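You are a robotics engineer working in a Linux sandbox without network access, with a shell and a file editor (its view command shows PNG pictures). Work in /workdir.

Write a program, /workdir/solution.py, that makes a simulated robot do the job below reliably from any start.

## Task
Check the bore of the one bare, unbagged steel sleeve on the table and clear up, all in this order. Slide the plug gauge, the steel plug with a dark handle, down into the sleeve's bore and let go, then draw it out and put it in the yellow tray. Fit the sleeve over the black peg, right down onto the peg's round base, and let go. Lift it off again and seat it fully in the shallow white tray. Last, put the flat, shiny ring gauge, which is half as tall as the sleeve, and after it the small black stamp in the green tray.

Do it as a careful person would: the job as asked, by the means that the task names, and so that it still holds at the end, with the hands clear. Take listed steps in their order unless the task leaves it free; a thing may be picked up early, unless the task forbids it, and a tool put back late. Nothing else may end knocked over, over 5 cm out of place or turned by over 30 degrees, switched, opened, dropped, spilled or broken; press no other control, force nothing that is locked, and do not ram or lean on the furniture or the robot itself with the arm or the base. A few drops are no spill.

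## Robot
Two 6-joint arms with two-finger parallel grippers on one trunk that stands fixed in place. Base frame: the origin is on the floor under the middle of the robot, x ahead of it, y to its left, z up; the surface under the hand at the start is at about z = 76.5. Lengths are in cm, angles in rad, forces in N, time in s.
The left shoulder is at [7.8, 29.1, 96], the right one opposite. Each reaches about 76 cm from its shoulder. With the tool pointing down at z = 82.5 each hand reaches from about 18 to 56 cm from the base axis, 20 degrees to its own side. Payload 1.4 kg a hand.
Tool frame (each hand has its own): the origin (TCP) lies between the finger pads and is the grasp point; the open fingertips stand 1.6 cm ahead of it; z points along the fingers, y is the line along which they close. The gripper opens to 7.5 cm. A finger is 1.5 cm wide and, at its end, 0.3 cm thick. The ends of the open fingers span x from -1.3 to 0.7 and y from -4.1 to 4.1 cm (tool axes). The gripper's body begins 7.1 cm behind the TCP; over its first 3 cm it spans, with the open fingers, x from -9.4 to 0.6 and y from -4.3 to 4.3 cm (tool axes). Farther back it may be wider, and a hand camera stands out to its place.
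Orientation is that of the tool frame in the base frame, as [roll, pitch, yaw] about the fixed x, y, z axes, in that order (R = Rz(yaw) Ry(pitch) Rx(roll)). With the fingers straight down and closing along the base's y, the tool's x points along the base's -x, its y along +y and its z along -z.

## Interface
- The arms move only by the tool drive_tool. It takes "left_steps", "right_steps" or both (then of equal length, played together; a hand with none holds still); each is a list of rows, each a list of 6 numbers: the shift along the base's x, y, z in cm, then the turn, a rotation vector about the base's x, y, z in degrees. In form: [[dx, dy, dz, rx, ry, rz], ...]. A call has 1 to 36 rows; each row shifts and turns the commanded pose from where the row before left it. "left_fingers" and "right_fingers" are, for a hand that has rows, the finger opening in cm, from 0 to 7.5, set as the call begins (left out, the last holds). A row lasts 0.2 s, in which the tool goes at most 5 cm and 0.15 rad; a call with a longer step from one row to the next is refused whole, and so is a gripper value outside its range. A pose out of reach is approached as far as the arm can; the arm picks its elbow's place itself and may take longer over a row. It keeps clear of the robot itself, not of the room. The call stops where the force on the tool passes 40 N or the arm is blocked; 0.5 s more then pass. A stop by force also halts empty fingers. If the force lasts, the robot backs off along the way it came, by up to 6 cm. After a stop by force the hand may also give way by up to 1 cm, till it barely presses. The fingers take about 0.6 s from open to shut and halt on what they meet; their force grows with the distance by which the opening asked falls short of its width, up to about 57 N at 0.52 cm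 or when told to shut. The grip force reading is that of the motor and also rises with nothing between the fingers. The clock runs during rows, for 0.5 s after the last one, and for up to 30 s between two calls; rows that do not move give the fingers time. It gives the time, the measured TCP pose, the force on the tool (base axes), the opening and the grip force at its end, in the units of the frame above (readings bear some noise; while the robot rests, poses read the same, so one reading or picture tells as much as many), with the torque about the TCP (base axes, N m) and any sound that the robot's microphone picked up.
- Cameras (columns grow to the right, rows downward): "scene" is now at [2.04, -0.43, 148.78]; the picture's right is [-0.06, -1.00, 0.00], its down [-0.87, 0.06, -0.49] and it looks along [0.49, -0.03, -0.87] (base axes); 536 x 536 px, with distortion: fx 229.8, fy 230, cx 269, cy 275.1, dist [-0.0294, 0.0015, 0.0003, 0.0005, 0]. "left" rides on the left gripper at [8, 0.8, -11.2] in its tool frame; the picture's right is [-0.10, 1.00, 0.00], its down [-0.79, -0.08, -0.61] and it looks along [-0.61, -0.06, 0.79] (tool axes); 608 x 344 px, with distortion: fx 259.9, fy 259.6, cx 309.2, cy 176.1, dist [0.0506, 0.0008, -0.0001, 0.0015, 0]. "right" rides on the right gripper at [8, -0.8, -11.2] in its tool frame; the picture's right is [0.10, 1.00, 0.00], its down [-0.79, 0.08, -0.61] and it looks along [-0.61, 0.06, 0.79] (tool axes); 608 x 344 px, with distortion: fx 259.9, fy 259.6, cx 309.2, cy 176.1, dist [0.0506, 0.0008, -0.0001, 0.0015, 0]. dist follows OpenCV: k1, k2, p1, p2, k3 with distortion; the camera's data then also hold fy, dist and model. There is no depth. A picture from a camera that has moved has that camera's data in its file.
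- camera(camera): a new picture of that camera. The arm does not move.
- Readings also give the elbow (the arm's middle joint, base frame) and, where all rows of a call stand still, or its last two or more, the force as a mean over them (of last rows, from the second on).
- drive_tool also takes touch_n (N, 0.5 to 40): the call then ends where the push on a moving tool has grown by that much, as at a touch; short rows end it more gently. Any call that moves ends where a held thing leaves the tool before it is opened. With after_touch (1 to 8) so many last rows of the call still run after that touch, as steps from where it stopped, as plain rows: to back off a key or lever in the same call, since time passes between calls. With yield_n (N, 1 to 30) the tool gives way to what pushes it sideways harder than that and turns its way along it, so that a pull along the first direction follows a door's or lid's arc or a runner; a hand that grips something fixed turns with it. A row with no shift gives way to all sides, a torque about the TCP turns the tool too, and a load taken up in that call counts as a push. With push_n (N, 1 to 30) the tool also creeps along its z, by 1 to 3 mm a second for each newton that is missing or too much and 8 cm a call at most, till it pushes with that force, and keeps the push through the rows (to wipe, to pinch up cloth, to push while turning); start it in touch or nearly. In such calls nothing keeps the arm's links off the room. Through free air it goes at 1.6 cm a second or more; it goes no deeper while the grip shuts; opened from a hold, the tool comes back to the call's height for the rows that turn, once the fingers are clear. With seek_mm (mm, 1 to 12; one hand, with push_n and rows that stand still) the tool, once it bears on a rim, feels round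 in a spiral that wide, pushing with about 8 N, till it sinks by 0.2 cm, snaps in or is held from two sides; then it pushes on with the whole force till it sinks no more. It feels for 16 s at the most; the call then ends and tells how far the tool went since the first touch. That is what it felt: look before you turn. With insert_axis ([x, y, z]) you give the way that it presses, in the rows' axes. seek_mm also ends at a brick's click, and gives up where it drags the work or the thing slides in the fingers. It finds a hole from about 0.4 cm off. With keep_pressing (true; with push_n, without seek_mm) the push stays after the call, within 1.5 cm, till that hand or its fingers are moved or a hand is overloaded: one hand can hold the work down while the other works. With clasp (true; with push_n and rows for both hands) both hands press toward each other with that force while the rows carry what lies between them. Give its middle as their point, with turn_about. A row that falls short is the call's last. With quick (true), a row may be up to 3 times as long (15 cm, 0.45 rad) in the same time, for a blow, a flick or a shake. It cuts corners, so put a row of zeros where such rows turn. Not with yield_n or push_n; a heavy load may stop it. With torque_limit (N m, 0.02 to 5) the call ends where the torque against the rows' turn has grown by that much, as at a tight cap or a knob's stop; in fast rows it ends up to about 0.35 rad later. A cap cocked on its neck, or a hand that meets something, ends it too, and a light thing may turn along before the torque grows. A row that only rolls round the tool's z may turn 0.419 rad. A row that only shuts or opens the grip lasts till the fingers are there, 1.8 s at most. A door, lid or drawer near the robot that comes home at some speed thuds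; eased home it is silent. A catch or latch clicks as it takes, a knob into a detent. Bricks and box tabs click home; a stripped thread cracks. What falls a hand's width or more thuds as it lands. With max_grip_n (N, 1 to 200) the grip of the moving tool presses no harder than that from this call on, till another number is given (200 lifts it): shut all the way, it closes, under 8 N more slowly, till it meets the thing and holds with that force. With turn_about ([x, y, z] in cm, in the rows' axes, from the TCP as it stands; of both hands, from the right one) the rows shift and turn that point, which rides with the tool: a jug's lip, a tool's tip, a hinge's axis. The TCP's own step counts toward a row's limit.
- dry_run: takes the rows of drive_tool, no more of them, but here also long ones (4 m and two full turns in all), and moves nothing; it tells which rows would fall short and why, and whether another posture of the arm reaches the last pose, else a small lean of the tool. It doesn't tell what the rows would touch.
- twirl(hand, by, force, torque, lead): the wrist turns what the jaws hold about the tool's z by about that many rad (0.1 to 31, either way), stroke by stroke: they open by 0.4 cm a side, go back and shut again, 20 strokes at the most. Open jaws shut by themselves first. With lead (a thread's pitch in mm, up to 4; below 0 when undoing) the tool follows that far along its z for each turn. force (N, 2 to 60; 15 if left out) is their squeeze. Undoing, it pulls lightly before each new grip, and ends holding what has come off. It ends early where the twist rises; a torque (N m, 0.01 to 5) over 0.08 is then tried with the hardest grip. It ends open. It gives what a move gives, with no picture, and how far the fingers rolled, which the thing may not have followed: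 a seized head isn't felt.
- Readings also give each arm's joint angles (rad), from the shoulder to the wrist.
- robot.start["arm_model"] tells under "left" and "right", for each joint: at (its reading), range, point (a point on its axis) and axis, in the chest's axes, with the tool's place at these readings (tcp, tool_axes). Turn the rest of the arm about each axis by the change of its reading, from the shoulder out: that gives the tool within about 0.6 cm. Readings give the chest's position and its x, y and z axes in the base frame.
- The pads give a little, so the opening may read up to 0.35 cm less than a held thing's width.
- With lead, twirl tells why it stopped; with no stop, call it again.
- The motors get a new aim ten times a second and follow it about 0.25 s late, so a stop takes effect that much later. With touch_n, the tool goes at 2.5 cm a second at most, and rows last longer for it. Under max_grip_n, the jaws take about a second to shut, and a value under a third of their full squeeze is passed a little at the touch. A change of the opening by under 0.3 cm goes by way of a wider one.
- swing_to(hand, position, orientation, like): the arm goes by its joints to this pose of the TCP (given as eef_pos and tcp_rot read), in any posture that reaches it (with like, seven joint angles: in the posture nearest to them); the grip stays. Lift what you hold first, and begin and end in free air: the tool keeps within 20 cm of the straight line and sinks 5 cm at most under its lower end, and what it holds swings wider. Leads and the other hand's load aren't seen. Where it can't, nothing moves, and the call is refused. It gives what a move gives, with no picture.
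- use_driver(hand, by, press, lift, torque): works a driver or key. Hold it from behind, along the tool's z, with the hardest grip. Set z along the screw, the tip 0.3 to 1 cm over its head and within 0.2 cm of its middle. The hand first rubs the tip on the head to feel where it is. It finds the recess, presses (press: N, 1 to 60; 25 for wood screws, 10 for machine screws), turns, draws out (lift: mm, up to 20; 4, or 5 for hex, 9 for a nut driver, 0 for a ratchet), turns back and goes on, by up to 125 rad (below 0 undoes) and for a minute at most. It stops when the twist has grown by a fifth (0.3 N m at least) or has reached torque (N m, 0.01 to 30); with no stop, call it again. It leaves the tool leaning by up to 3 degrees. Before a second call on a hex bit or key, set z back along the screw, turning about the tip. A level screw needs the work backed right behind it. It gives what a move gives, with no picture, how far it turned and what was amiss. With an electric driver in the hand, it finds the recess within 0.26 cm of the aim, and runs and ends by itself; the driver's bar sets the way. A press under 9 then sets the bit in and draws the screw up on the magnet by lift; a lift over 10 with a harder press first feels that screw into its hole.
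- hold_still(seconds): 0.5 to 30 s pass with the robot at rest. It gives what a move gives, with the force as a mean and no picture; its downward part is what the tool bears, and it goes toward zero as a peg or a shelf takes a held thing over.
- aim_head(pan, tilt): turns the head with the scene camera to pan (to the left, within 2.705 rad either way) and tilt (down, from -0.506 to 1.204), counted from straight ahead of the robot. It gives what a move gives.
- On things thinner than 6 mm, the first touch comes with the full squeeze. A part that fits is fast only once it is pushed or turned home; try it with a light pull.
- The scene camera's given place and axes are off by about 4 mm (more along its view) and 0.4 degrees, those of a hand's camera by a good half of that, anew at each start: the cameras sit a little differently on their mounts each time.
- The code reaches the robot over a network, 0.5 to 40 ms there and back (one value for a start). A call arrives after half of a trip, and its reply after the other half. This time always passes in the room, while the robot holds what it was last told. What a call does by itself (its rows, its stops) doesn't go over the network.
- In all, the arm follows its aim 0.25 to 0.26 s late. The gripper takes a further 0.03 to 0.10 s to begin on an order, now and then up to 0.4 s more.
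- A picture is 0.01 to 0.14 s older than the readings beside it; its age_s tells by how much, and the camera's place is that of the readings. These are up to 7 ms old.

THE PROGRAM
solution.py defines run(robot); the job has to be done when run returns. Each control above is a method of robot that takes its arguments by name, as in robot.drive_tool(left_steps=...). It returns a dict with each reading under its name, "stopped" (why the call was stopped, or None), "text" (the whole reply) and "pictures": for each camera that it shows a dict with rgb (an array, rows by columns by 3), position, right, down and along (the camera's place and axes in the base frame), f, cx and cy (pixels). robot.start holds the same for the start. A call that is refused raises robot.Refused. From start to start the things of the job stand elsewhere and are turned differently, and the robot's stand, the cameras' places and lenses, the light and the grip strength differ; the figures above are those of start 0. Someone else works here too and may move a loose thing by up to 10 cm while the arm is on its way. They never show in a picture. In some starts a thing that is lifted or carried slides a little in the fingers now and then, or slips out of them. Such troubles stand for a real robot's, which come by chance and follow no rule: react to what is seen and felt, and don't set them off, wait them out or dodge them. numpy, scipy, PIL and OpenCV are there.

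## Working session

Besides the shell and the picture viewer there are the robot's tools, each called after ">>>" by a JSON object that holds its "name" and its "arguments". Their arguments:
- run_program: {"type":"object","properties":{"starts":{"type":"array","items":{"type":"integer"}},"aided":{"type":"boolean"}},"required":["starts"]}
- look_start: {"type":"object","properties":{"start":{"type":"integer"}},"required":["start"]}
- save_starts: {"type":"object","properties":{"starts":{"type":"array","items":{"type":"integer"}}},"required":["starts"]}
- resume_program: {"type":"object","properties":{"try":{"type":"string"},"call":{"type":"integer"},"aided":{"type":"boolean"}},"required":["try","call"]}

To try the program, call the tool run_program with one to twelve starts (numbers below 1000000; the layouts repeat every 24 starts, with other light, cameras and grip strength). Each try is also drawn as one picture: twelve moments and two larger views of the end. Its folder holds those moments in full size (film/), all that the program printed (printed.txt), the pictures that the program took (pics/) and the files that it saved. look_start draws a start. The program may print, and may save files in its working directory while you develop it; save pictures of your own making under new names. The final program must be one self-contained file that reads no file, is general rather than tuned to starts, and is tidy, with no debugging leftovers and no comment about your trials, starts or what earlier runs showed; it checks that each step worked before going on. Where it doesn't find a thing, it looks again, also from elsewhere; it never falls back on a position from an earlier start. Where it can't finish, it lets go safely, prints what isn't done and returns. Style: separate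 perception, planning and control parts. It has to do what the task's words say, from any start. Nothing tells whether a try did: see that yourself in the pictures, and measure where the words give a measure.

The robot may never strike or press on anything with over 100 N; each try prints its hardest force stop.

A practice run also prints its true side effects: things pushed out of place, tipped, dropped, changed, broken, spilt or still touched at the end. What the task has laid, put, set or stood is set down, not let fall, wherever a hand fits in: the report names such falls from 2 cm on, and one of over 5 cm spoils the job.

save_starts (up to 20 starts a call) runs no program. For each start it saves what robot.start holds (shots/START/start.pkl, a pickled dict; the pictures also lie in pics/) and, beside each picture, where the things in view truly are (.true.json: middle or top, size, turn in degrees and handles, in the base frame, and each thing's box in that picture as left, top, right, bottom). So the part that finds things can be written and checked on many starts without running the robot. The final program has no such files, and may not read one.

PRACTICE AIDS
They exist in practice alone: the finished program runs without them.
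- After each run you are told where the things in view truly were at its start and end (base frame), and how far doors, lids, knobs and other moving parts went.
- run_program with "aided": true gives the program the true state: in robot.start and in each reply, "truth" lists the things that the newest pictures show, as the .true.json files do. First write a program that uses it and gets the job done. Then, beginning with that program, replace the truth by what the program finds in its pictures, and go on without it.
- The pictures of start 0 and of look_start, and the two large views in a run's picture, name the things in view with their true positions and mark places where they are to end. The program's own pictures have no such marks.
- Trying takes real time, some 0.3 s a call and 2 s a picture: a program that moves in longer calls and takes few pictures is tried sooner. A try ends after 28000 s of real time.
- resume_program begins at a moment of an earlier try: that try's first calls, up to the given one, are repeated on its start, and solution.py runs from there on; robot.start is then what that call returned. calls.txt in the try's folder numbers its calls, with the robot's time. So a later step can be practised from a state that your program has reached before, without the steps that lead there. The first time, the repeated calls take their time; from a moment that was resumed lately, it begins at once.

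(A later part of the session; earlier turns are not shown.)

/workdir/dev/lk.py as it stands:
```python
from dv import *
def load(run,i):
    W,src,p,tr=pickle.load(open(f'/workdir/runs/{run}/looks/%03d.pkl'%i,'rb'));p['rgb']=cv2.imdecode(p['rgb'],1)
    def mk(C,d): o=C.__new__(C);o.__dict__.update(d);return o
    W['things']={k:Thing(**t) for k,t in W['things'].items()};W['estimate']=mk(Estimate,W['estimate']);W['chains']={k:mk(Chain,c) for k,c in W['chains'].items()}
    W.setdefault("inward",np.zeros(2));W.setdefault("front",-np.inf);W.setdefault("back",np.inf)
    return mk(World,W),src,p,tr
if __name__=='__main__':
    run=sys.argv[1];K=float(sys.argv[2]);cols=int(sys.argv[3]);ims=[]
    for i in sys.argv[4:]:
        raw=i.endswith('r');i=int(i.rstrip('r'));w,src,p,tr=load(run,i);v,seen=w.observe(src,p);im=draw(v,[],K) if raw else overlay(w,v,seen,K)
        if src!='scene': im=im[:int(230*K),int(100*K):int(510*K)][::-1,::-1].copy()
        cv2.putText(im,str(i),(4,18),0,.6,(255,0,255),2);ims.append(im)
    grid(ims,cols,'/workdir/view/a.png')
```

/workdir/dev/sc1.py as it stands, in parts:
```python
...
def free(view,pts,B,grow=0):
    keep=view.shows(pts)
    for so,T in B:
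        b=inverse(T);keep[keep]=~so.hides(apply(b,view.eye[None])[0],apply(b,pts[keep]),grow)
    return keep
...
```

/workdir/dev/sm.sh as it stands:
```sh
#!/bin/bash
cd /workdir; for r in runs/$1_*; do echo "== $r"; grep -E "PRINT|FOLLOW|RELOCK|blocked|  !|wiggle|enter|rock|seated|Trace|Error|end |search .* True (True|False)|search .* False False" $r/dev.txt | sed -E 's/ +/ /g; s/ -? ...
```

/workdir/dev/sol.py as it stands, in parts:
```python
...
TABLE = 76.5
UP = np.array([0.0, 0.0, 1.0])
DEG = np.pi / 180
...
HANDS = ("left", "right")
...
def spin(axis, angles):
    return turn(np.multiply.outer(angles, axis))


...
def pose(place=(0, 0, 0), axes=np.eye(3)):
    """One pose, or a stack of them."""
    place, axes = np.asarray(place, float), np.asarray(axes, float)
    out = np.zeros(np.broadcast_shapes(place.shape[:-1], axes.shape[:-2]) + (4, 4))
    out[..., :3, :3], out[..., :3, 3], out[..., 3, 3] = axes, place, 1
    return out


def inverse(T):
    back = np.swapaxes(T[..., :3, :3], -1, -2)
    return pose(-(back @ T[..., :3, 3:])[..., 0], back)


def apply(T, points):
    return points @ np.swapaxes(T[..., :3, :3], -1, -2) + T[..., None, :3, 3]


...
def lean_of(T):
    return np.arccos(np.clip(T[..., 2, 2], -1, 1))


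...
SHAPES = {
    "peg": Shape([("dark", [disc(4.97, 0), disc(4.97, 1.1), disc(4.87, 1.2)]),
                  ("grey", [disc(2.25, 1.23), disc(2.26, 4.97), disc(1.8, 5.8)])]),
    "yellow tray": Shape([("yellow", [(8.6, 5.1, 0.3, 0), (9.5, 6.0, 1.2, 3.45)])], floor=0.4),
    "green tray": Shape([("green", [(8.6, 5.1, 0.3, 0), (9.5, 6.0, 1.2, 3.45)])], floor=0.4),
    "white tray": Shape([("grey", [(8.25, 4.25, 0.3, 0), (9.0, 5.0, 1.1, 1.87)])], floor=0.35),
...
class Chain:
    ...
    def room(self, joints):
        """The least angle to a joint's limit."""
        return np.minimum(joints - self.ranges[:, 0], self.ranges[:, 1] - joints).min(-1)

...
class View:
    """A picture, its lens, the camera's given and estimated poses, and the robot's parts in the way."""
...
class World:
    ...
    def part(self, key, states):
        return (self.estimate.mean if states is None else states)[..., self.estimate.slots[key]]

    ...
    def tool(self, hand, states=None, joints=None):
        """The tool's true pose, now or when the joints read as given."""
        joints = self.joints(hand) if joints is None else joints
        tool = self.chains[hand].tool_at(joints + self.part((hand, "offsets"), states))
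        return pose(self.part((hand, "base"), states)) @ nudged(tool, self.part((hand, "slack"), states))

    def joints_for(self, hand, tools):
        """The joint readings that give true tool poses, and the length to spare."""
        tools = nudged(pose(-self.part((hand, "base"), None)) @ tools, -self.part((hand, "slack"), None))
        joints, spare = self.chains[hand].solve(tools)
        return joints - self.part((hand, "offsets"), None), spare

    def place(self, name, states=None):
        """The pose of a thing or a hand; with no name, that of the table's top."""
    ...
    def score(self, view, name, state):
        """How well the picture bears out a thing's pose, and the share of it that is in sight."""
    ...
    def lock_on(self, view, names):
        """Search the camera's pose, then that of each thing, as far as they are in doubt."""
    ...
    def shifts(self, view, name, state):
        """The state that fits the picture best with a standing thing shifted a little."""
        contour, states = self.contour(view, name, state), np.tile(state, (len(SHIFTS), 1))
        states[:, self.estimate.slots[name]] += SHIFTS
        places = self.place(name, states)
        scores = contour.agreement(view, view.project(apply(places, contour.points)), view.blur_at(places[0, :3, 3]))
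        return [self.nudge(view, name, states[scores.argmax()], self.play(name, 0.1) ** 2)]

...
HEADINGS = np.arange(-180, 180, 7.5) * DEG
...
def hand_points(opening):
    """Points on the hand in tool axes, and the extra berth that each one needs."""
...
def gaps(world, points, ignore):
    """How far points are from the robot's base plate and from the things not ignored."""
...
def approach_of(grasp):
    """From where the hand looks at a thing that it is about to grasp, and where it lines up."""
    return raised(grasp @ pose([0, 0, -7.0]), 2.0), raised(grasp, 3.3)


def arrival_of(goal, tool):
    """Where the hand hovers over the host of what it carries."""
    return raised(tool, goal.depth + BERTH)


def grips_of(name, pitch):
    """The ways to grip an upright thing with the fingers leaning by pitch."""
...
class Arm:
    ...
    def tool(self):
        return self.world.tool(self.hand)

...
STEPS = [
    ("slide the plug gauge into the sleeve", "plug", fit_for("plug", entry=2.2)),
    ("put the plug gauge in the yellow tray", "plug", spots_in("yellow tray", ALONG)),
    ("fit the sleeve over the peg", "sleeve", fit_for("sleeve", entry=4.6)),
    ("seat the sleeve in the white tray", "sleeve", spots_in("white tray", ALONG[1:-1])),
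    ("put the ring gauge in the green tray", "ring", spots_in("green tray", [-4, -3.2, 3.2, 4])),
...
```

```bash
cd /workdir; dev/sm.sh 014 12; grep -n -B14 -A6 "PRINT" runs/014_start9/dev.txt | head -48 | cut -c1-220
```

```text
== runs/014_start16
e1.34 w0.03 s0.12 s0.08 e3.99 w2.73 w0.62 w-0.07 s0.07 [113] F:white tray 0.51 0.59 [ 0.59 0.01 0. 0. 0. -0.01] [115] F:sleeve 0.40 0.46 [ 0.18 0.26] s0.02 s-0.06 [174] F:sleeve 0.41 0.55 [0.29 0.24] [187] F:stamp 0.42 0.56 [-0.3 -0.09 0.14 0.01 -0.05 -0. ] s-0.06 
[203] end 471.31 77.78
== runs/014_start19
e2.16 r1.13 w0.55 w0.11 s0.13 s0.11 e3.75 w0.19 s0.07 [97] F:sleeve 0.38 0.50 [ 0.51 0.13] [108] F:sleeve 0.45 0.59 [ 0.23 -0.07 -0.15 -0.01 -0.02 -0.02] s0.01 [139] F:sleeve 0.54 0.60 [-0.24 -0.05] s-0.10 [151] F:sleeve 0.51 0.56 [-0.23 0.03] [160] F:plug 0.27 0.58 [ 0.49 -0.51] [170] F:sleeve 0.50 0.58 [ 0.1 -0.12] s-0.17 
[180] end 450.06 78.95
== runs/014_start20
[17] F:plug 0.06 0.32 [ 1.32 -0.22 4.01 0.02 0.17 -0.02] [20] F:plug 0.36 0.49 [-0.7 0.1 1.2 -0.02 -0.14 0. ] e2.23 r2.21 [35] F:sleeve 0.38 0.46 [-0.08 -0.] e1.11 w0.32 w0.31 w0.39 w0.42 w0.41 w0.34 w0.22 s0.29 [74] F:plug 0.30 0.56 [ 0.11 0.01 0.35 0. -0. 0.01] s0.15 e3.95 w1.70 w0.10 s0.07 [136] F:sleeve 0.41 0.56 [ 0.12 0.03 0.19 0. 0.06 -0. ] s0.08 [166] F:sleeve 0.49 0.55 [-0.12 0.28] s-0.02 [178] F:sleeve 0.41 0.48 [ 0.02 0.19] [181] F:sleeve 0.39 0.46 [-0.55 -0.43] [197] F:ring 0.73 0.81 [ 0.03 0.12] s0.02 [205] F:sleeve 0.41 0.48 [ 0.42 0.29] 
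[207] end 523.71 86.17
== runs/014_start21
e1.29 w0.07 s0.11 s-0.03 e3.92 w1.96 w0.17 [95] F:white tray 0.54 0.59 [-0.03 0.05 0. 0. 0. 0.01] s-0.07 [124] F:white tray 0.44 0.57 [-0.29 0.05] s0.17 [136] F:sleeve 0.35 0.48 [0.92 0.09] [140] F:sleeve 0.45 0.51 [0.5 0.04] s0.03 s-0.08 [186] F:sleeve 0.33 0.45 [ 0.23 -0.19] 
[188] end 457.25 75.28
== runs/014_start22
[5] S:stamp- [5] S:ring- [8] S:stamp- [8] S:ring- e1.80 r1.06 w-0.23 s-0.17 s0.08 e3.76 w0.69 w0.10 s0.10 s0.24 s0.02 s-0.02 
[184] end 426.96 71.28
== runs/014_start23
[18] F:yellow tray 0.35 0.41 [ 0.91 -1.62 -0. 0. 0. 0.01] e1.45 w0.93 w0.15 s0.14 [50] S:yellow+ s0.07 e3.79 w2.92 w1.18 w0.03 s0.07 s0.15 [138] F:sleeve 0.43 0.55 [-0.25 -0.01] s-0.03 [169] F:sleeve 0.38 0.53 [ 0.2 -0.07] [175] F:sleeve 0.46 0.57 [ 0.17 -0.09] s-0.15 
[191] end 475.80 77.50
== runs/014_start32
[5] S:ring- [13] S:plug+ e2.31 r1.54 w0.90 w0.22 s0.13 s0.00 e3.80 w2.55 w1.05 w-0.21 s-0.18 s0.23 s0.02 [158] F:sleeve 0.45 0.54 [ 0.55 0.29] [161] F:stamp 0.46 0.63 [ 0.3 0.46 0. 0. 0. -0.03] [171] F:green tray 0.46 0.55 [ 0.79 0.84 -0. 0. 0. -0.01] [173] F:white tray 0.35 0.53 [ 0.6 0.59 -0. 0. 0. -0.02] [173] F:sleeve 0.40 0.51 [-0.6 -0.5] s0.04 
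[187] end 447.04 68.82
== runs/014_start9
e2.17 r1.21 w0.85 w0.09 s0.09 s-0.06 e4.07 w0.50 w-0.16 s-0.03 [98] F:sleeve 0.54 0.63 [ 0.08 -0.01] [105] F:sleeve 0.49 0.55 [0.33 0.14] 
[116] PRINT Trying to seat the sleeve in the white tray: the sleeve cannot be set down as it is held.
[117] PRINT Trying to seat the sleeve in the white tray: the sleeve cannot be set down as it is held.
[118] PRINT Trying to seat the sleeve in the white tray: the sleeve cannot be set down as it is held.
[119] PRINT Trying to seat the sleeve in the white tray: the sleeve cannot be set down as it is held.
[120] PRINT Trying to seat the sleeve in the white tray: the sleeve cannot be set down as it is held.
[121] PRINT Trying to seat the sleeve in the white tray: the sleeve cannot be set down as it is held.
[122] PRINT Trying to seat the sleeve in the white tray: the sleeve cannot be set down as it is held.
[123] PRINT Trying to seat the sleeve in the white tray: the sleeve cannot be set down as it is held.
[130] PRINT Not done: seat the sleeve in the white tray.
[130] PRINT Not done: put the ring gauge in the green tray.
[130] PRINT Not done: put the stamp in the green tray.
99-[104]   reach 5.53->0.09 (tol 0.12) in 3
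100-[105] FOLLOW sleeve 0.49 0.55 [0.33 0.14 0.   0.   0.   0.  ]
101-[105] look 38 right d0.15/0.1 peg 0.52/0.6[0.4 0.2 -0.0] gre 0.46/0.7 whi 0.53/0.4 sle 0.56/0.7[0.8 0.4 0.0]
102-[106]   reach 0.39->0.08 (tol 0.12) in 1
103-[107] look 39 right d0.16/0.1 peg 0.52/0.6[0.4 0.2 -0.0] gre 0.47/0.7 whi 0.62/0.4 sle 0.58/0.7[0.8 0.4 0.0]
104-[108]   reach 2.08->0.08 (tol 0.12) in 1
105-[109] look 40 right d0.16/0.3 peg 0.59/0.7[0.4 0.2 -0.0] yel? 0.25/0.3 gre 0.47/0.7 whi 0.61/0.3 sle 0.37/1.0[0.7 0.3 0.0]
106-[110]   reach 0.26->0.09 (tol 0.18) in 1
107-[111]   fingers right 0.00 -> 6.73 60.40 t 191.60
108-[112] draw 1.60 1.66
109-[113] draw 3.20 3.25
110-[114] draw 4.80 4.95
111-[115] lift [ 0.28  0.07  6.    0.01 -0.02 -0.  ] [3.53]
112-[116] look 41 right d0.09/0.4 peg 0.51/0.5[0.4 0.2 -0.0] gre 0.47/0.7 whi 0.60/0.7 sle 0.57/0.9[0.7 0.4 -0.1 t1/1]
113:[116] PRINT Trying to seat the sleeve in the white tray: the sleeve cannot be set down as it is held.
114-[117] look 42 right d0.03/0.1 peg 0.51/0.5[0.4 0.2 -0.0] gre 0.47/0.7 whi 0.59/0.7 sle 0.58/0.9[0.6 0.3 -0.1 t1/1]
115:[117] PRINT Trying to seat the sleeve in the white tray: the sleeve cannot be set down as it is held.
116-[118] look 43 right d0.03/0.0 peg 0.51/0.5[0.4 0.2 -0.0] gre 0.46/0.7 whi 0.58/0.7 sle 0.59/0.9[0.6 0.2 -0.1 t1/2]
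117:[118] PRINT Trying to seat the sleeve in the white tray: the sleeve cannot be set down as it is held.
118-[119] look 44 right d0.03/0.0 peg 0.51/0.5[0.4 0.2 -0.0] gre 0.46/0.7 whi 0.59/0.7 sle 0.60/0.9[0.6 0.2 -0.1 t1/2]
119:[119] PRINT Trying to seat the sleeve in the white tray: the sleeve cannot be set down as it is held.
120-[120] look 45 right d0.03/0.0 peg 0.52/0.5[0.4 0.2 -0.0] gre 0.47/0.7 whi 0.59/0.7 sle 0.60/0.9[0.6 0.2 -0.0 t1/2]
121:[120] PRINT Trying to seat the sleeve in the white tray: the sleeve cannot be set down as it is held.
122-[121] look 46 right d0.02/0.0 peg 0.54/0.5[0.4 0.2 -0.0] gre 0.47/0.7 whi 0.61/0.7 sle 0.60/0.9[0.6 0.2 -0.1 t1/2]
123:[121] PRINT Trying to seat the sleeve in the white tray: the sleeve cannot be set down as it is held.
124-[122] look 47 right d0.02/0.0 peg 0.55/0.5[0.4 0.2 -0.0] gre 0.47/0.7 whi 0.61/0.7 sle 0.60/0.9[0.5 0.2 -0.1 t1/1]
125:[122] PRINT Trying to seat the sleeve in the white tray: the sleeve cannot be set down as it is held.
126-[123] look 48 right d0.02/0.0 peg 0.56/0.5[0.4 0.2 -0.0] gre 0.46/0.7 whi 0.61/0.7 sle 0.59/0.9[0.5 0.3 -0.1 t1/1]
127:[123] PRINT Trying to seat the sleeve in the white tray: the sleeve cannot be set down as it is held.
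128-[124] look 49 right d0.03/0.0 peg 0.56/0.5[0.4 0.2 -0.0] gre 0.46/0.7 whi 0.60/0.7 sle 0.59/0.9[0.5 0.2 -0.0 t1/1]
129-[127]   fingers right 7.50 -> 7.50 0.10 t 221.10
130:[130] PRINT Not done: seat the sleeve in the white tray.
131:[130] PRINT Not done: put the ring gauge in the green tray.
132:[130] PRINT Not done: put the stamp in the green tray.
133-[130] end 329.27 62.48
```

```bash
cd /workdir/dev; grep -E "plan|look 3[5-9]" ../runs/014_start9/dev.txt | cut -c1-200; cat > t9.py <<'E'
from lk import *
def why(w,hand,name,grip,goal,opening):
    seats=np.concatenate([pose([*spot,goal.seat],spin(UP,HEADINGS)) for spot in goal.spots]);places=w.place(goal.host)@seats;tools=places@grip
    st=np.stack([tools,arrival_of(goal,tools),*approach_of(tools)],1);j,sp=w.joints_for(hand,st);room=w.chains[hand].room(j)
    pts,b=hand_points(opening);P=apply(st,pts);free=(np.minimum(gaps(w,P,[name]),P[...,2]-TABLE+2*(b==0))-b).min(2)
    hull=gaps(w,apply(places,SHAPES[name].hull),[name]).min(1)
    m=np.minimum(np.minimum(sp.min(1)-.4,(room.min(1)-.04)*10),free.min(1)-.15)
    for k in np.argsort(-m)[:4]: print('  ',seats[k,:2,3],'hd %.0f'%(np.arctan2(-tools[k,0,1],tools[k,1,1])/DEG),'pitch %.0f'%(180-lean_of(tools[k])/DEG),'spare',sp[k],'room',room[k],'free',free[k],'hull %.1f'%hull[k],(j[k,0]/DEG).round())
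if __name__=='__main__':
    w,src,p,tr=load('014_start9',42);g=STEPS[3][2]
    why(w,'right','sleeve',inverse(w.place('sleeve'))@w.tool('right'),g,7.5)
    w,src,p,tr=load('014_start9',38)
    for h in HANDS:
      for pt in (35,40,45,50,55,60):
        print(h,pt);why(w,h,'sleeve',grips_of('sleeve',pt*DEG)[0][0],g,7.5)
E
OMP_NUM_THREADS=1 python3 t9.py | awk 'NR<=4 || /^(left|right)/ || (prev ~ /^(left|right)/) {print} {prev=$0}'
```

```text
[7] plan plug sleeve right pitch 0 heading 15 w 2.10
[9] plan plug sleeve right pitch 0 heading 15 w 2.10
[37] plan plug yellow tray right pitch 25 heading 30 w 2.10
[39] plan plug yellow tray right pitch 25 heading 30 w 2.10
[63] plan sleeve peg right pitch 30 heading 30 w 6.76
[66] plan sleeve peg right pitch 25 heading 30 w 6.76
[98] look 35 right d0.14/0.3 peg 0.62/0.7[0.3 0.2 -0.0] yel 0.70/0.3 gre 0.49/0.9 whi 0.60/0.7 sta 0.63/0.4[0.4 0.1 -0.1] sle 0.63/0.7[0.4 0.1 0.0]
[99] look 36 scene d0.00/0.0 peg 0.62/0.6[0.4 0.2 -0.0] gre 0.63/1.0 whi 0.55/0.4 sta 0.59/1.0[0.5 0.2 -0.1] rin 0.70/1.0[0.5 0.3 0.0] sle 0.43/0.6[0.5 0.1 0.0]
[99] plan sleeve white tray right pitch 50 heading 22 w 6.76
[101] look 37 right d0.21/0.6 peg 0.54/0.6[0.4 0.2 -0.0] yel 0.68/0.3 gre 0.44/1.0 whi 0.55/0.6 sle 0.54/0.7[0.4 0.2 0.0]
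[101] plan sleeve white tray right pitch 50 heading 22 w 6.76
[105] look 38 right d0.15/0.1 peg 0.52/0.6[0.4 0.2 -0.0] gre 0.46/0.7 whi 0.53/0.4 sle 0.56/0.7[0.8 0.4 0.0]
[107] look 39 right d0.16/0.1 peg 0.52/0.6[0.4 0.2 -0.0] gre 0.47/0.7 whi 0.62/0.4 sle 0.58/0.7[0.8 0.4 0.0]
   [-3. -0.] hd 52 pitch 52 spare [2.38 2.06 5.65 2.16] room [0.8  0.75 0.94 0.77] free [0.01 2.12 1.28 1.7 ] hull 0.8 [ 12.  71.  48.  16.  59. -30.]
   [-3. -0.] hd 45 pitch 52 spare [3.45 3.14 7.33 3.24] room [0.87 0.89 1.06 0.9 ] free [-0.25  1.17  2.91  0.97] hull 0.8 [ 14.  68.  55.   9.  65. -23.]
   [-1.5 -0. ] hd 60 pitch 52 spare [0.8  0.46 3.48 0.57] room [0.54 0.46 0.86 0.48] free [ 0.01  1.17 -0.31  0.97] hull 0.8 [ 13.  78.  33.  28.  54. -36.]
   [0. 0.] hd 45 pitch 52 spare [2.72 2.43 6.8  2.52] room [0.83 0.8  1.1  0.82] free [-0.44  0.8   2.38 -0.12] hull 0.8 [ 16.  70.  50.  11.  67. -21.]
left 35
   [3. 0.] hd -30 pitch 35 spare [-6.13 -6.66 -3.41 -6.52] room [0.21 0.21 0.21 0.21] free [1.29 3.23 4.06 2.43] hull 0.8 [28. 85. 14. 46. 89. -2.]
left 40
   [3. 0.] hd -30 pitch 40 spare [-4.17 -4.65 -0.8  -4.52] room [0.21 0.21 0.21 0.21] free [1.28 3.26 3.87 2.43] hull 0.8 [28. 86. 14. 41. 89. -1.]
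left 45
   [3. 0.] hd -30 pitch 45 spare [-2.32 -2.71  1.71 -2.6 ] room [0.21 0.21 0.72 0.21] free [1.23 3.3  3.58 2.38] hull 0.8 [28. 87. 14. 34. 89. -1.]
left 50
   [3. 0.] hd -30 pitch 50 spare [-0.58 -0.89  4.09 -0.79] room [0.21 0.21 1.01 0.21] free [0.43 3.36 2.45 2.44] hull 0.8 [28. 88. 14. 28. 88. -1.]
left 55
   [3. 0.] hd -15 pitch 55 spare [0.57 0.37 5.6  0.44] room [0.5  0.44 1.09 0.47] free [-0.78  2.24  2.62  1.32] hull 0.8 [ 31.  81.  31.  14. 103.   9.]
left 60
   [0. 0.] hd -0 pitch 60 spare [-1.45 -1.56  2.97 -1.51] room [0.21 0.21 0.89 0.21] free [-1.98 -1.31  2.5  -1.67] hull 0.8 [ 36.  91.  14.  21. 121.  20.]
right 35
   [-3. -0.] hd 15 pitch 35 spare [-0.96 -1.51  1.67 -1.36] room [0.19 0.19 0.7  0.19] free [0.19 2.55 4.1  1.82] hull 0.8 [19. 85. 13. 47. 91.  1.]
right 40
   [-3. -0.] hd 15 pitch 40 spare [0.99 0.5  4.29 0.64] room [0.58 0.47 1.01 0.5 ] free [-0.34  1.62  3.68  1.3 ] hull 0.8 [19. 75. 35. 30. 91.  0.]
right 45
   [-3. -0.] hd 45 pitch 45 spare [1.4  0.97 4.54 1.09] room [0.66 0.58 1.04 0.6 ] free [0.48 2.45 3.1  1.64] hull 0.8 [ 14.  74.  40.  26.  68. -25.]
right 50
   [-3. -0.] hd 52 pitch 50 spare [1.92 1.58 5.02 1.68] room [0.74 0.69 0.96 0.7 ] free [0.43 2.3  1.18 2.08] hull 0.8 [ 13.  72.  44.  21.  59. -31.]
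right 55
   [-1.5 -0. ] hd 67 pitch 55 spare [-0.04 -0.32  2.   -0.23] room [0.19 0.19 0.71 0.19] free [-0.78  0.01 -0.73 -0.52] hull 0.8 [ 11.  89.  13.  40.  46. -43.]
right 60
   [-3. -0.] hd 75 pitch 60 spare [-1.01 -1.23 -0.01 -1.15] room [0.19 0.19 0.19 0.19] free [-1.98 -0.47 -0.34 -0.49] hull 0.8 [  8.  89.  13.  43.  36. -52.]
```

```bash
cd /workdir; f(){ grep -E "^\[($2)\]" runs/014_start$1/dev.txt | grep -v reach | sed -E 's/ (peg|gre|whi|sta|rin)\?? [^ ]+( [-0-9.]+ [-0-9.]+\])?//g' | cut -c1-170; echo; }; f 20 "1[2-9]|2[0-9]|3[0-9]|4[0-9]|5[0-6]"; f 23 "[3-9]|1[0-9]|2[0-2]|4[5-9]|50"; f 32 "1[0-6]"
```

```text
[13] look 7 right d0.06/0.1 yel 0.44/0.4 plu 0.50/1.0[0.3 0.3 -0.0]
[14]   fingers right 0.00 -> 2.14 55.40 t 34.50
[16] lift [ 0.09  0.    6.17 -0.   -0.01 -0.  ] [4.31]
[17] FOLLOW plug 0.06 0.32 [ 1.32 -0.22  4.01  0.02  0.17 -0.02]
[17] look 8 right d0.13/0.2 yel 0.50/0.6 plu 0.34/0.9[0.2 0.3 1.2 t0/9]
[20] FOLLOW plug 0.36 0.49 [-0.7   0.1   1.2  -0.02 -0.14  0.  ]
[20] look 9 right d0.47/0.9 sle 0.62/0.6[0.3 0.4 0.0] plu 0.50/0.9[0.3 0.2 0.3 t8/9]
[23] look 10 right d0.42/0.3 yel 0.47/1.0 sle 0.49/0.6[0.3 0.4 0.0] plu 0.47/0.9[0.2 0.4 0.2 t0/0]
[25] look 11 right d0.10/0.2 yel 0.47/1.0 sle 0.44/0.6[0.3 0.3 0.0] plu 0.51/0.9[0.3 0.4 0.1 t0/0]
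[27] look 12 right d0.05/0.1 yel 0.45/0.9 sle 0.45/0.7[0.3 0.3 0.0] plu 0.52/0.9[0.2 0.4 0.2 t0/0]
[28] enter 2.23 [ 0.09 -0.11 -2.23 -0.01  0.   -0.  ]
[29] rock 2.21 [-0.01 -0.18 -2.21 -0.    0.    0.  ]
[31] look 13 right d0.07/0.0 yel 0.46/0.9 sle 0.41/0.6[0.3 0.3 0.0] plu 0.49/0.9[0.1 0.4 0.2 t0/0]
[35] FOLLOW sleeve 0.38 0.46 [-0.08 -0.    0.    0.    0.    0.  ]
[35] look 14 right d0.10/0.2 yel 0.44/0.9 sle 0.45/0.7[0.2 0.3 0.0] plu 0.49/0.9[0.2 0.4 0.2 t0/1]
[38] look 15 right d0.02/0.1 yel 0.43/0.8 sle 0.40/0.7[0.3 0.3 0.0] plu 0.46/0.9[0.2 0.4 0.2 t0/0]
[39] enter 1.11 [ 0.12 -0.01 -1.11  0.    0.    0.  ]
[40] wiggle 0.32 [ 0.04 -0.03 -0.32  0.   -0.    0.  ]
[41] look 16 right d0.04/0.2 yel 0.38/0.7 sle 0.50/0.7[0.4 0.3 0.0] plu 0.44/0.7[0.1 0.3 0.3 t0/0]
[42] wiggle 0.31 [ 0.2  -0.02 -0.31 -0.   -0.    0.  ]
[43] look 17 right d0.11/0.1 yel 0.38/0.7 sle 0.53/0.7[0.2 0.4 0.0] plu 0.44/0.7[0.2 0.4 0.4 t0/1]
[44] wiggle 0.39 [-0.01 -0.01 -0.39 -0.    0.    0.  ]
[45] look 18 right d0.05/0.1 yel 0.37/0.7 sle 0.53/0.7[0.2 0.3 0.0] plu 0.44/0.7[0.1 0.3 0.4 t0/1]
[46] wiggle 0.42 [-0.05 -0.08 -0.42  0.    0.01  0.01]
[47] look 19 right d0.07/0.1 yel 0.38/0.7 sle 0.53/0.7[0.1 0.3 -0.0] plu 0.45/0.7[0.1 0.2 0.4 t0/1]
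[48] wiggle 0.41 [-0.07  0.01 -0.41  0.    0.01  0.01]
[49] look 20 right d0.02/0.2 yel 0.38/0.7 sle 0.53/0.7[0.2 0.2 -0.0] plu 0.43/0.7[0.1 0.2 0.4 t0/1]
[50] wiggle 0.34 [-0.19 -0.1  -0.34  0.    0.01  0.01]
[51] look 21 right d0.07/0.1 yel 0.39/0.7 sle 0.53/0.7[0.1 0.3 -0.0] plu 0.46/0.7[0.1 0.3 0.4 t0/1]
[52] wiggle 0.22 [-0.39 -0.05 -0.21  0.01  0.03  0.01]
[54] look 22 right d0.07/0.1 yel 0.37/0.7 sle 0.53/0.7[0.2 0.2 -0.0] plu 0.48/0.7[0.2 0.3 0.2 t0/1]
[54] seated 0.29
[56]   fingers right 5.11 -> 5.13 0.00 t 120.70

[4] look 1 scene d0.00/0.0 
[4] finds [47.0, -8.1, 76.5]), (0.24, [43.7, -7.6, 76.5])]
[4] search True
[4] finds yellow tray [(0.57, [44.9, -37.3, 76.5]), (0.51, [44.6, -37.7, 76.5])]
[4] search yellow tray False True
[4] finds green tray [(0.65, [48.3, 22.2, 76.5]), (0.53, [48.4, 22.9, 76.5])]
[4] search green tray False True
[4] finds white tray [(0.68, [58.0, -6.7, 76.5]), (0.47, [59.3, 70.2, 76.5])]
[4] search white tray False True
[5] look 2 scene d0.00/0.0 yel 0.56/1.0
[6] look 3 scene d0.00/0.0 yel 0.56/1.0
[6] finds stamp [(0.68, [29.1, 8.1, 76.5]), (0.41, [36.9, -18.9, 76.5])]
[6] search stamp False True
[6] finds ring [(0.69, [35.9, 30.9, 76.5]), (0.22, [39.7, -39.6, 76.9])]
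[6] search ring False True
[6] finds sleeve [(0.55, [30.1, -6.1, 76.5]), (0.21, [38.6, -39.0, 76.9])]
[6] search sleeve False True
[6] finds plug [(0.45, [35.2, -18.1, 76.5]), (0.14, [41.6, 13.3, 76.5])]
[6] search plug False True
[7] look 4 scene d0.00/0.0 yel 0.56/1.0 sle 0.52/1.0[0.6 -0.1 0.0] plu 0.45/1.0[0.5 -0.1 0.0]
[7] plan plug sleeve right pitch 0 heading 22 w 2.10
[9] look 5 right d0.81/3.7 yel 0.43/0.6 sle 0.67/1.0[0.3 -0.0 0.0] plu 0.48/1.0[0.3 -0.0 0.0]
[9] plan plug sleeve right pitch 0 heading 22 w 2.10
[10]   fingers right 5.10 -> 5.10 0.20 t 31.10
[12] look 6 right d0.09/0.2 yel? 0.30/0.4 sle 0.68/1.0[0.3 0.0 0.0] plu 0.47/1.0[0.3 -0.0 0.0]
[14] look 7 right d0.07/0.2 yel? 0.24/0.4 sle 0.69/1.0[0.3 0.0 0.0] plu 0.47/0.9[0.3 -0.0 0.0]
[15]   fingers right 0.00 -> 2.13 57.90 t 38.00
[17] lift [-0.15 -0.03  5.63 -0.    0.01 -0.  ] [4.58]
[18] FOLLOW yellow tray 0.35 0.41 [ 0.91 -1.62 -0.    0.    0.    0.01]
[18] look 8 right d0.22/0.6 yel 0.42/0.4 sle 0.70/1.0[0.3 0.0 0.0] plu 0.57/0.6[0.4 0.1 -0.0 t0/1]
[20] look 9 right d0.30/0.4 sle 0.44/0.6[0.3 -0.0 0.0] plu 0.38/0.6[0.3 0.1 0.1 t1/0]
[22] look 10 right d0.06/0.2 sle 0.50/0.6[0.3 -0.0 0.0] plu 0.39/0.6[0.3 0.1 0.0 t0/0]
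[45] draw 2.42 2.28
[46] lift [-0.08 -0.05  5.6  -0.    0.    0.  ] [4.23]
[47] look 19 right d0.04/0.4 sle 0.47/0.6[0.2 -0.0 0.0] plu 0.41/0.6[0.2 0.0 0.1 t0/0]
[49] look 20 right d0.13/0.6 yel? 0.09/0.6 plu 0.53/0.6[0.1 -0.1 0.3 t1/1]
[50] look 21 scene d0.00/0.0 yel? 0.31/0.9 sle 0.51/1.0[0.2 0.0 0.0] plu? 0.27/0.5[0.1 -0.1 0.3 t1/1]
[50] finds yellow tray [(0.45, [44.1, -37.0, 76.5]), (0.24, [41.4, -38.7, 76.5])]
[50] search yellow tray True True

[12] look 6 left d0.90/2.6 yel 0.52/0.6 plu? 0.02/1.0[0.5 -0.4 0.0]
[13] look 7 scene d0.00/0.0 sle 0.43/1.0[0.5 -0.4 0.0] plu? 0.33/0.9[0.5 -0.4 0.0]
[13] finds plug [(0.45, [47.8, 4.2, 76.5]), (0.16, [49.9, 2.5, 76.5])]
[13] search plug True True
[13] plan plug sleeve left pitch 15 heading -30 w 2.10
[14]   fingers left 5.10 -> 5.09 0.20 t 38.10
[16] look 8 left d0.55/0.3 yel 0.48/0.5 plu 0.47/1.0[-0.0 -0.4 0.0]
```

```bash
cd /workdir/dev; cat > t8.py <<'E'
from lk import *
sol.note=lambda *a: print('    ',*a)
for seed in range(3):
    w,src,p,tr=load('014_start32',6);w.random=np.random.default_rng(seed);v=View(src,p);w.reading[src]=v.given@inverse(w.mounts[src]);names=list(w.things)
    st=w.lock_on(v,names);print({n[:3]:np.round(w.score(v,n,st),2).tolist() for n in names})
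    o=w.shifts(v,'plug',st)[0];print(w.score(v,'plug',o),w.part('plug',o-st),np.sqrt(np.diag(w.estimate.cov)[w.estimate.slots['plug']]))
E
OMP_NUM_THREADS=1 python3 t8.py; grep -E "^\[([3-9]|1[0-2])\]" ../runs/014_start32/dev.txt | cut -c1-200 | grep -v search
```

```text
{'peg': [0.0, 0.0], 'yel': [0.62, 0.58], 'gre': [0.0, 0.0], 'whi': [0.0, 0.0], 'sta': [0.0, 0.0], 'sle': [0.0, 0.0], 'plu': [0.47, 1.0], 'rin': [0.0, 0.0]}
(np.float64(0.46775742627505656), np.float64(1.0000000000000002)) [-0.01 -0.   -0.    0.    0.    0.  ] [0.37 0.4  0.03 0.   0.   0.  ]
{'peg': [0.0, 0.0], 'yel': [0.55, 0.56], 'gre': [0.0, 0.0], 'whi': [0.0, 0.0], 'sta': [0.0, 0.0], 'sle': [0.0, 0.0], 'plu': [0.48, 1.0], 'rin': [0.0, 0.0]}
(np.float64(0.4762838435255817), np.float64(1.0000000000000002)) [ 0.01 -0.01 -0.    0.    0.    0.  ] [0.37 0.4  0.03 0.   0.   0.  ]
{'peg': [0.0, 0.0], 'yel': [0.56, 0.59], 'gre': [0.0, 0.0], 'whi': [0.0, 0.0], 'sta': [0.0, 0.0], 'sle': [0.0, 0.0], 'plu': [0.48, 1.0], 'rin': [0.0, 0.0]}
(np.float64(0.47642170266287065), np.float64(1.0000000000000002)) [-0.01  0.01  0.    0.    0.    0.  ] [0.37 0.4  0.03 0.   0.   0.  ]
[3] look 1 scene d0.00/0.0 
[3] finds peg [(0.52, [45.0, 26.2, 76.5]), (0.23, [51.7, 53.5, 76.5])]
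[3] finds yellow tray [(0.63, [58.9, 15.9, 76.5]), (0.59, [58.5, 16.2, 76.5])]
[3] finds green tray [(0.45, [27.1, 49.0, 76.5]), (0.45, [27.1, 49.0, 76.5])]
[3] finds white tray [(0.63, [51.9, 35.2, 76.5]), (0.42, [26.0, -56.2, 76.5])]
[4] look 2 scene d0.00/0.0 peg 0.52/1.0[0.0 -0.5 -0.0] yel 0.62/1.0 gre 0.43/0.8 whi 0.62/1.0
[5] look 3 scene d0.00/0.0 peg 0.52/1.0[0.0 -0.5 -0.0] yel 0.62/1.0 gre 0.43/0.8 whi 0.63/1.0
[5] finds stamp [(0.63, [24.1, 33.6, 76.5]), (0.53, [25.7, 35.7, 76.5])]
[5] finds ring [(0.2, [55.4, 17.8, 76.9]), (0.17, [36.2, 10.2, 76.5])]
[5] finds sleeve [(0.38, [38.1, 14.0, 76.5]), (0.22, [59.3, 12.2, 76.9])]
[5] finds plug [(0.39, [48.5, 4.2, 76.5]), (0.21, [0.0, 58.8, 76.5])]
[8] look 4 scene d0.00/0.0 peg 0.53/1.0 yel 0.62/1.0 gre 0.52/0.8 whi 0.63/1.0 sta 0.63/1.0[-0.9 -1.5 -0.0] sle 0.40/1.0[0.4 -0.5 0.0] plu 0.39/1.0[0.4 -0.4 0.0]
[8] finds ring [(0.51, [3.0, 53.3, 76.5]), (0.21, [55.7, 17.6, 76.9])]
[9] look 5 scene d0.00/0.0 peg 0.52/1.0 yel 0.62/1.0 gre 0.52/0.8 whi 0.63/1.0 sta 0.63/1.0[-0.9 -1.4 -0.0] sle 0.40/1.0[0.4 -0.4 0.0] plu 0.39/1.0[0.5 -0.4 0.0] rin 0.67/0.6[-0.2 -0.5 -0.0]
[9] plan plug sleeve left pitch 20 heading -30 w 2.10
[12] look 6 left d0.90/2.6 yel 0.52/0.6 plu? 0.02/1.0[0.5 -0.4 0.0]
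```

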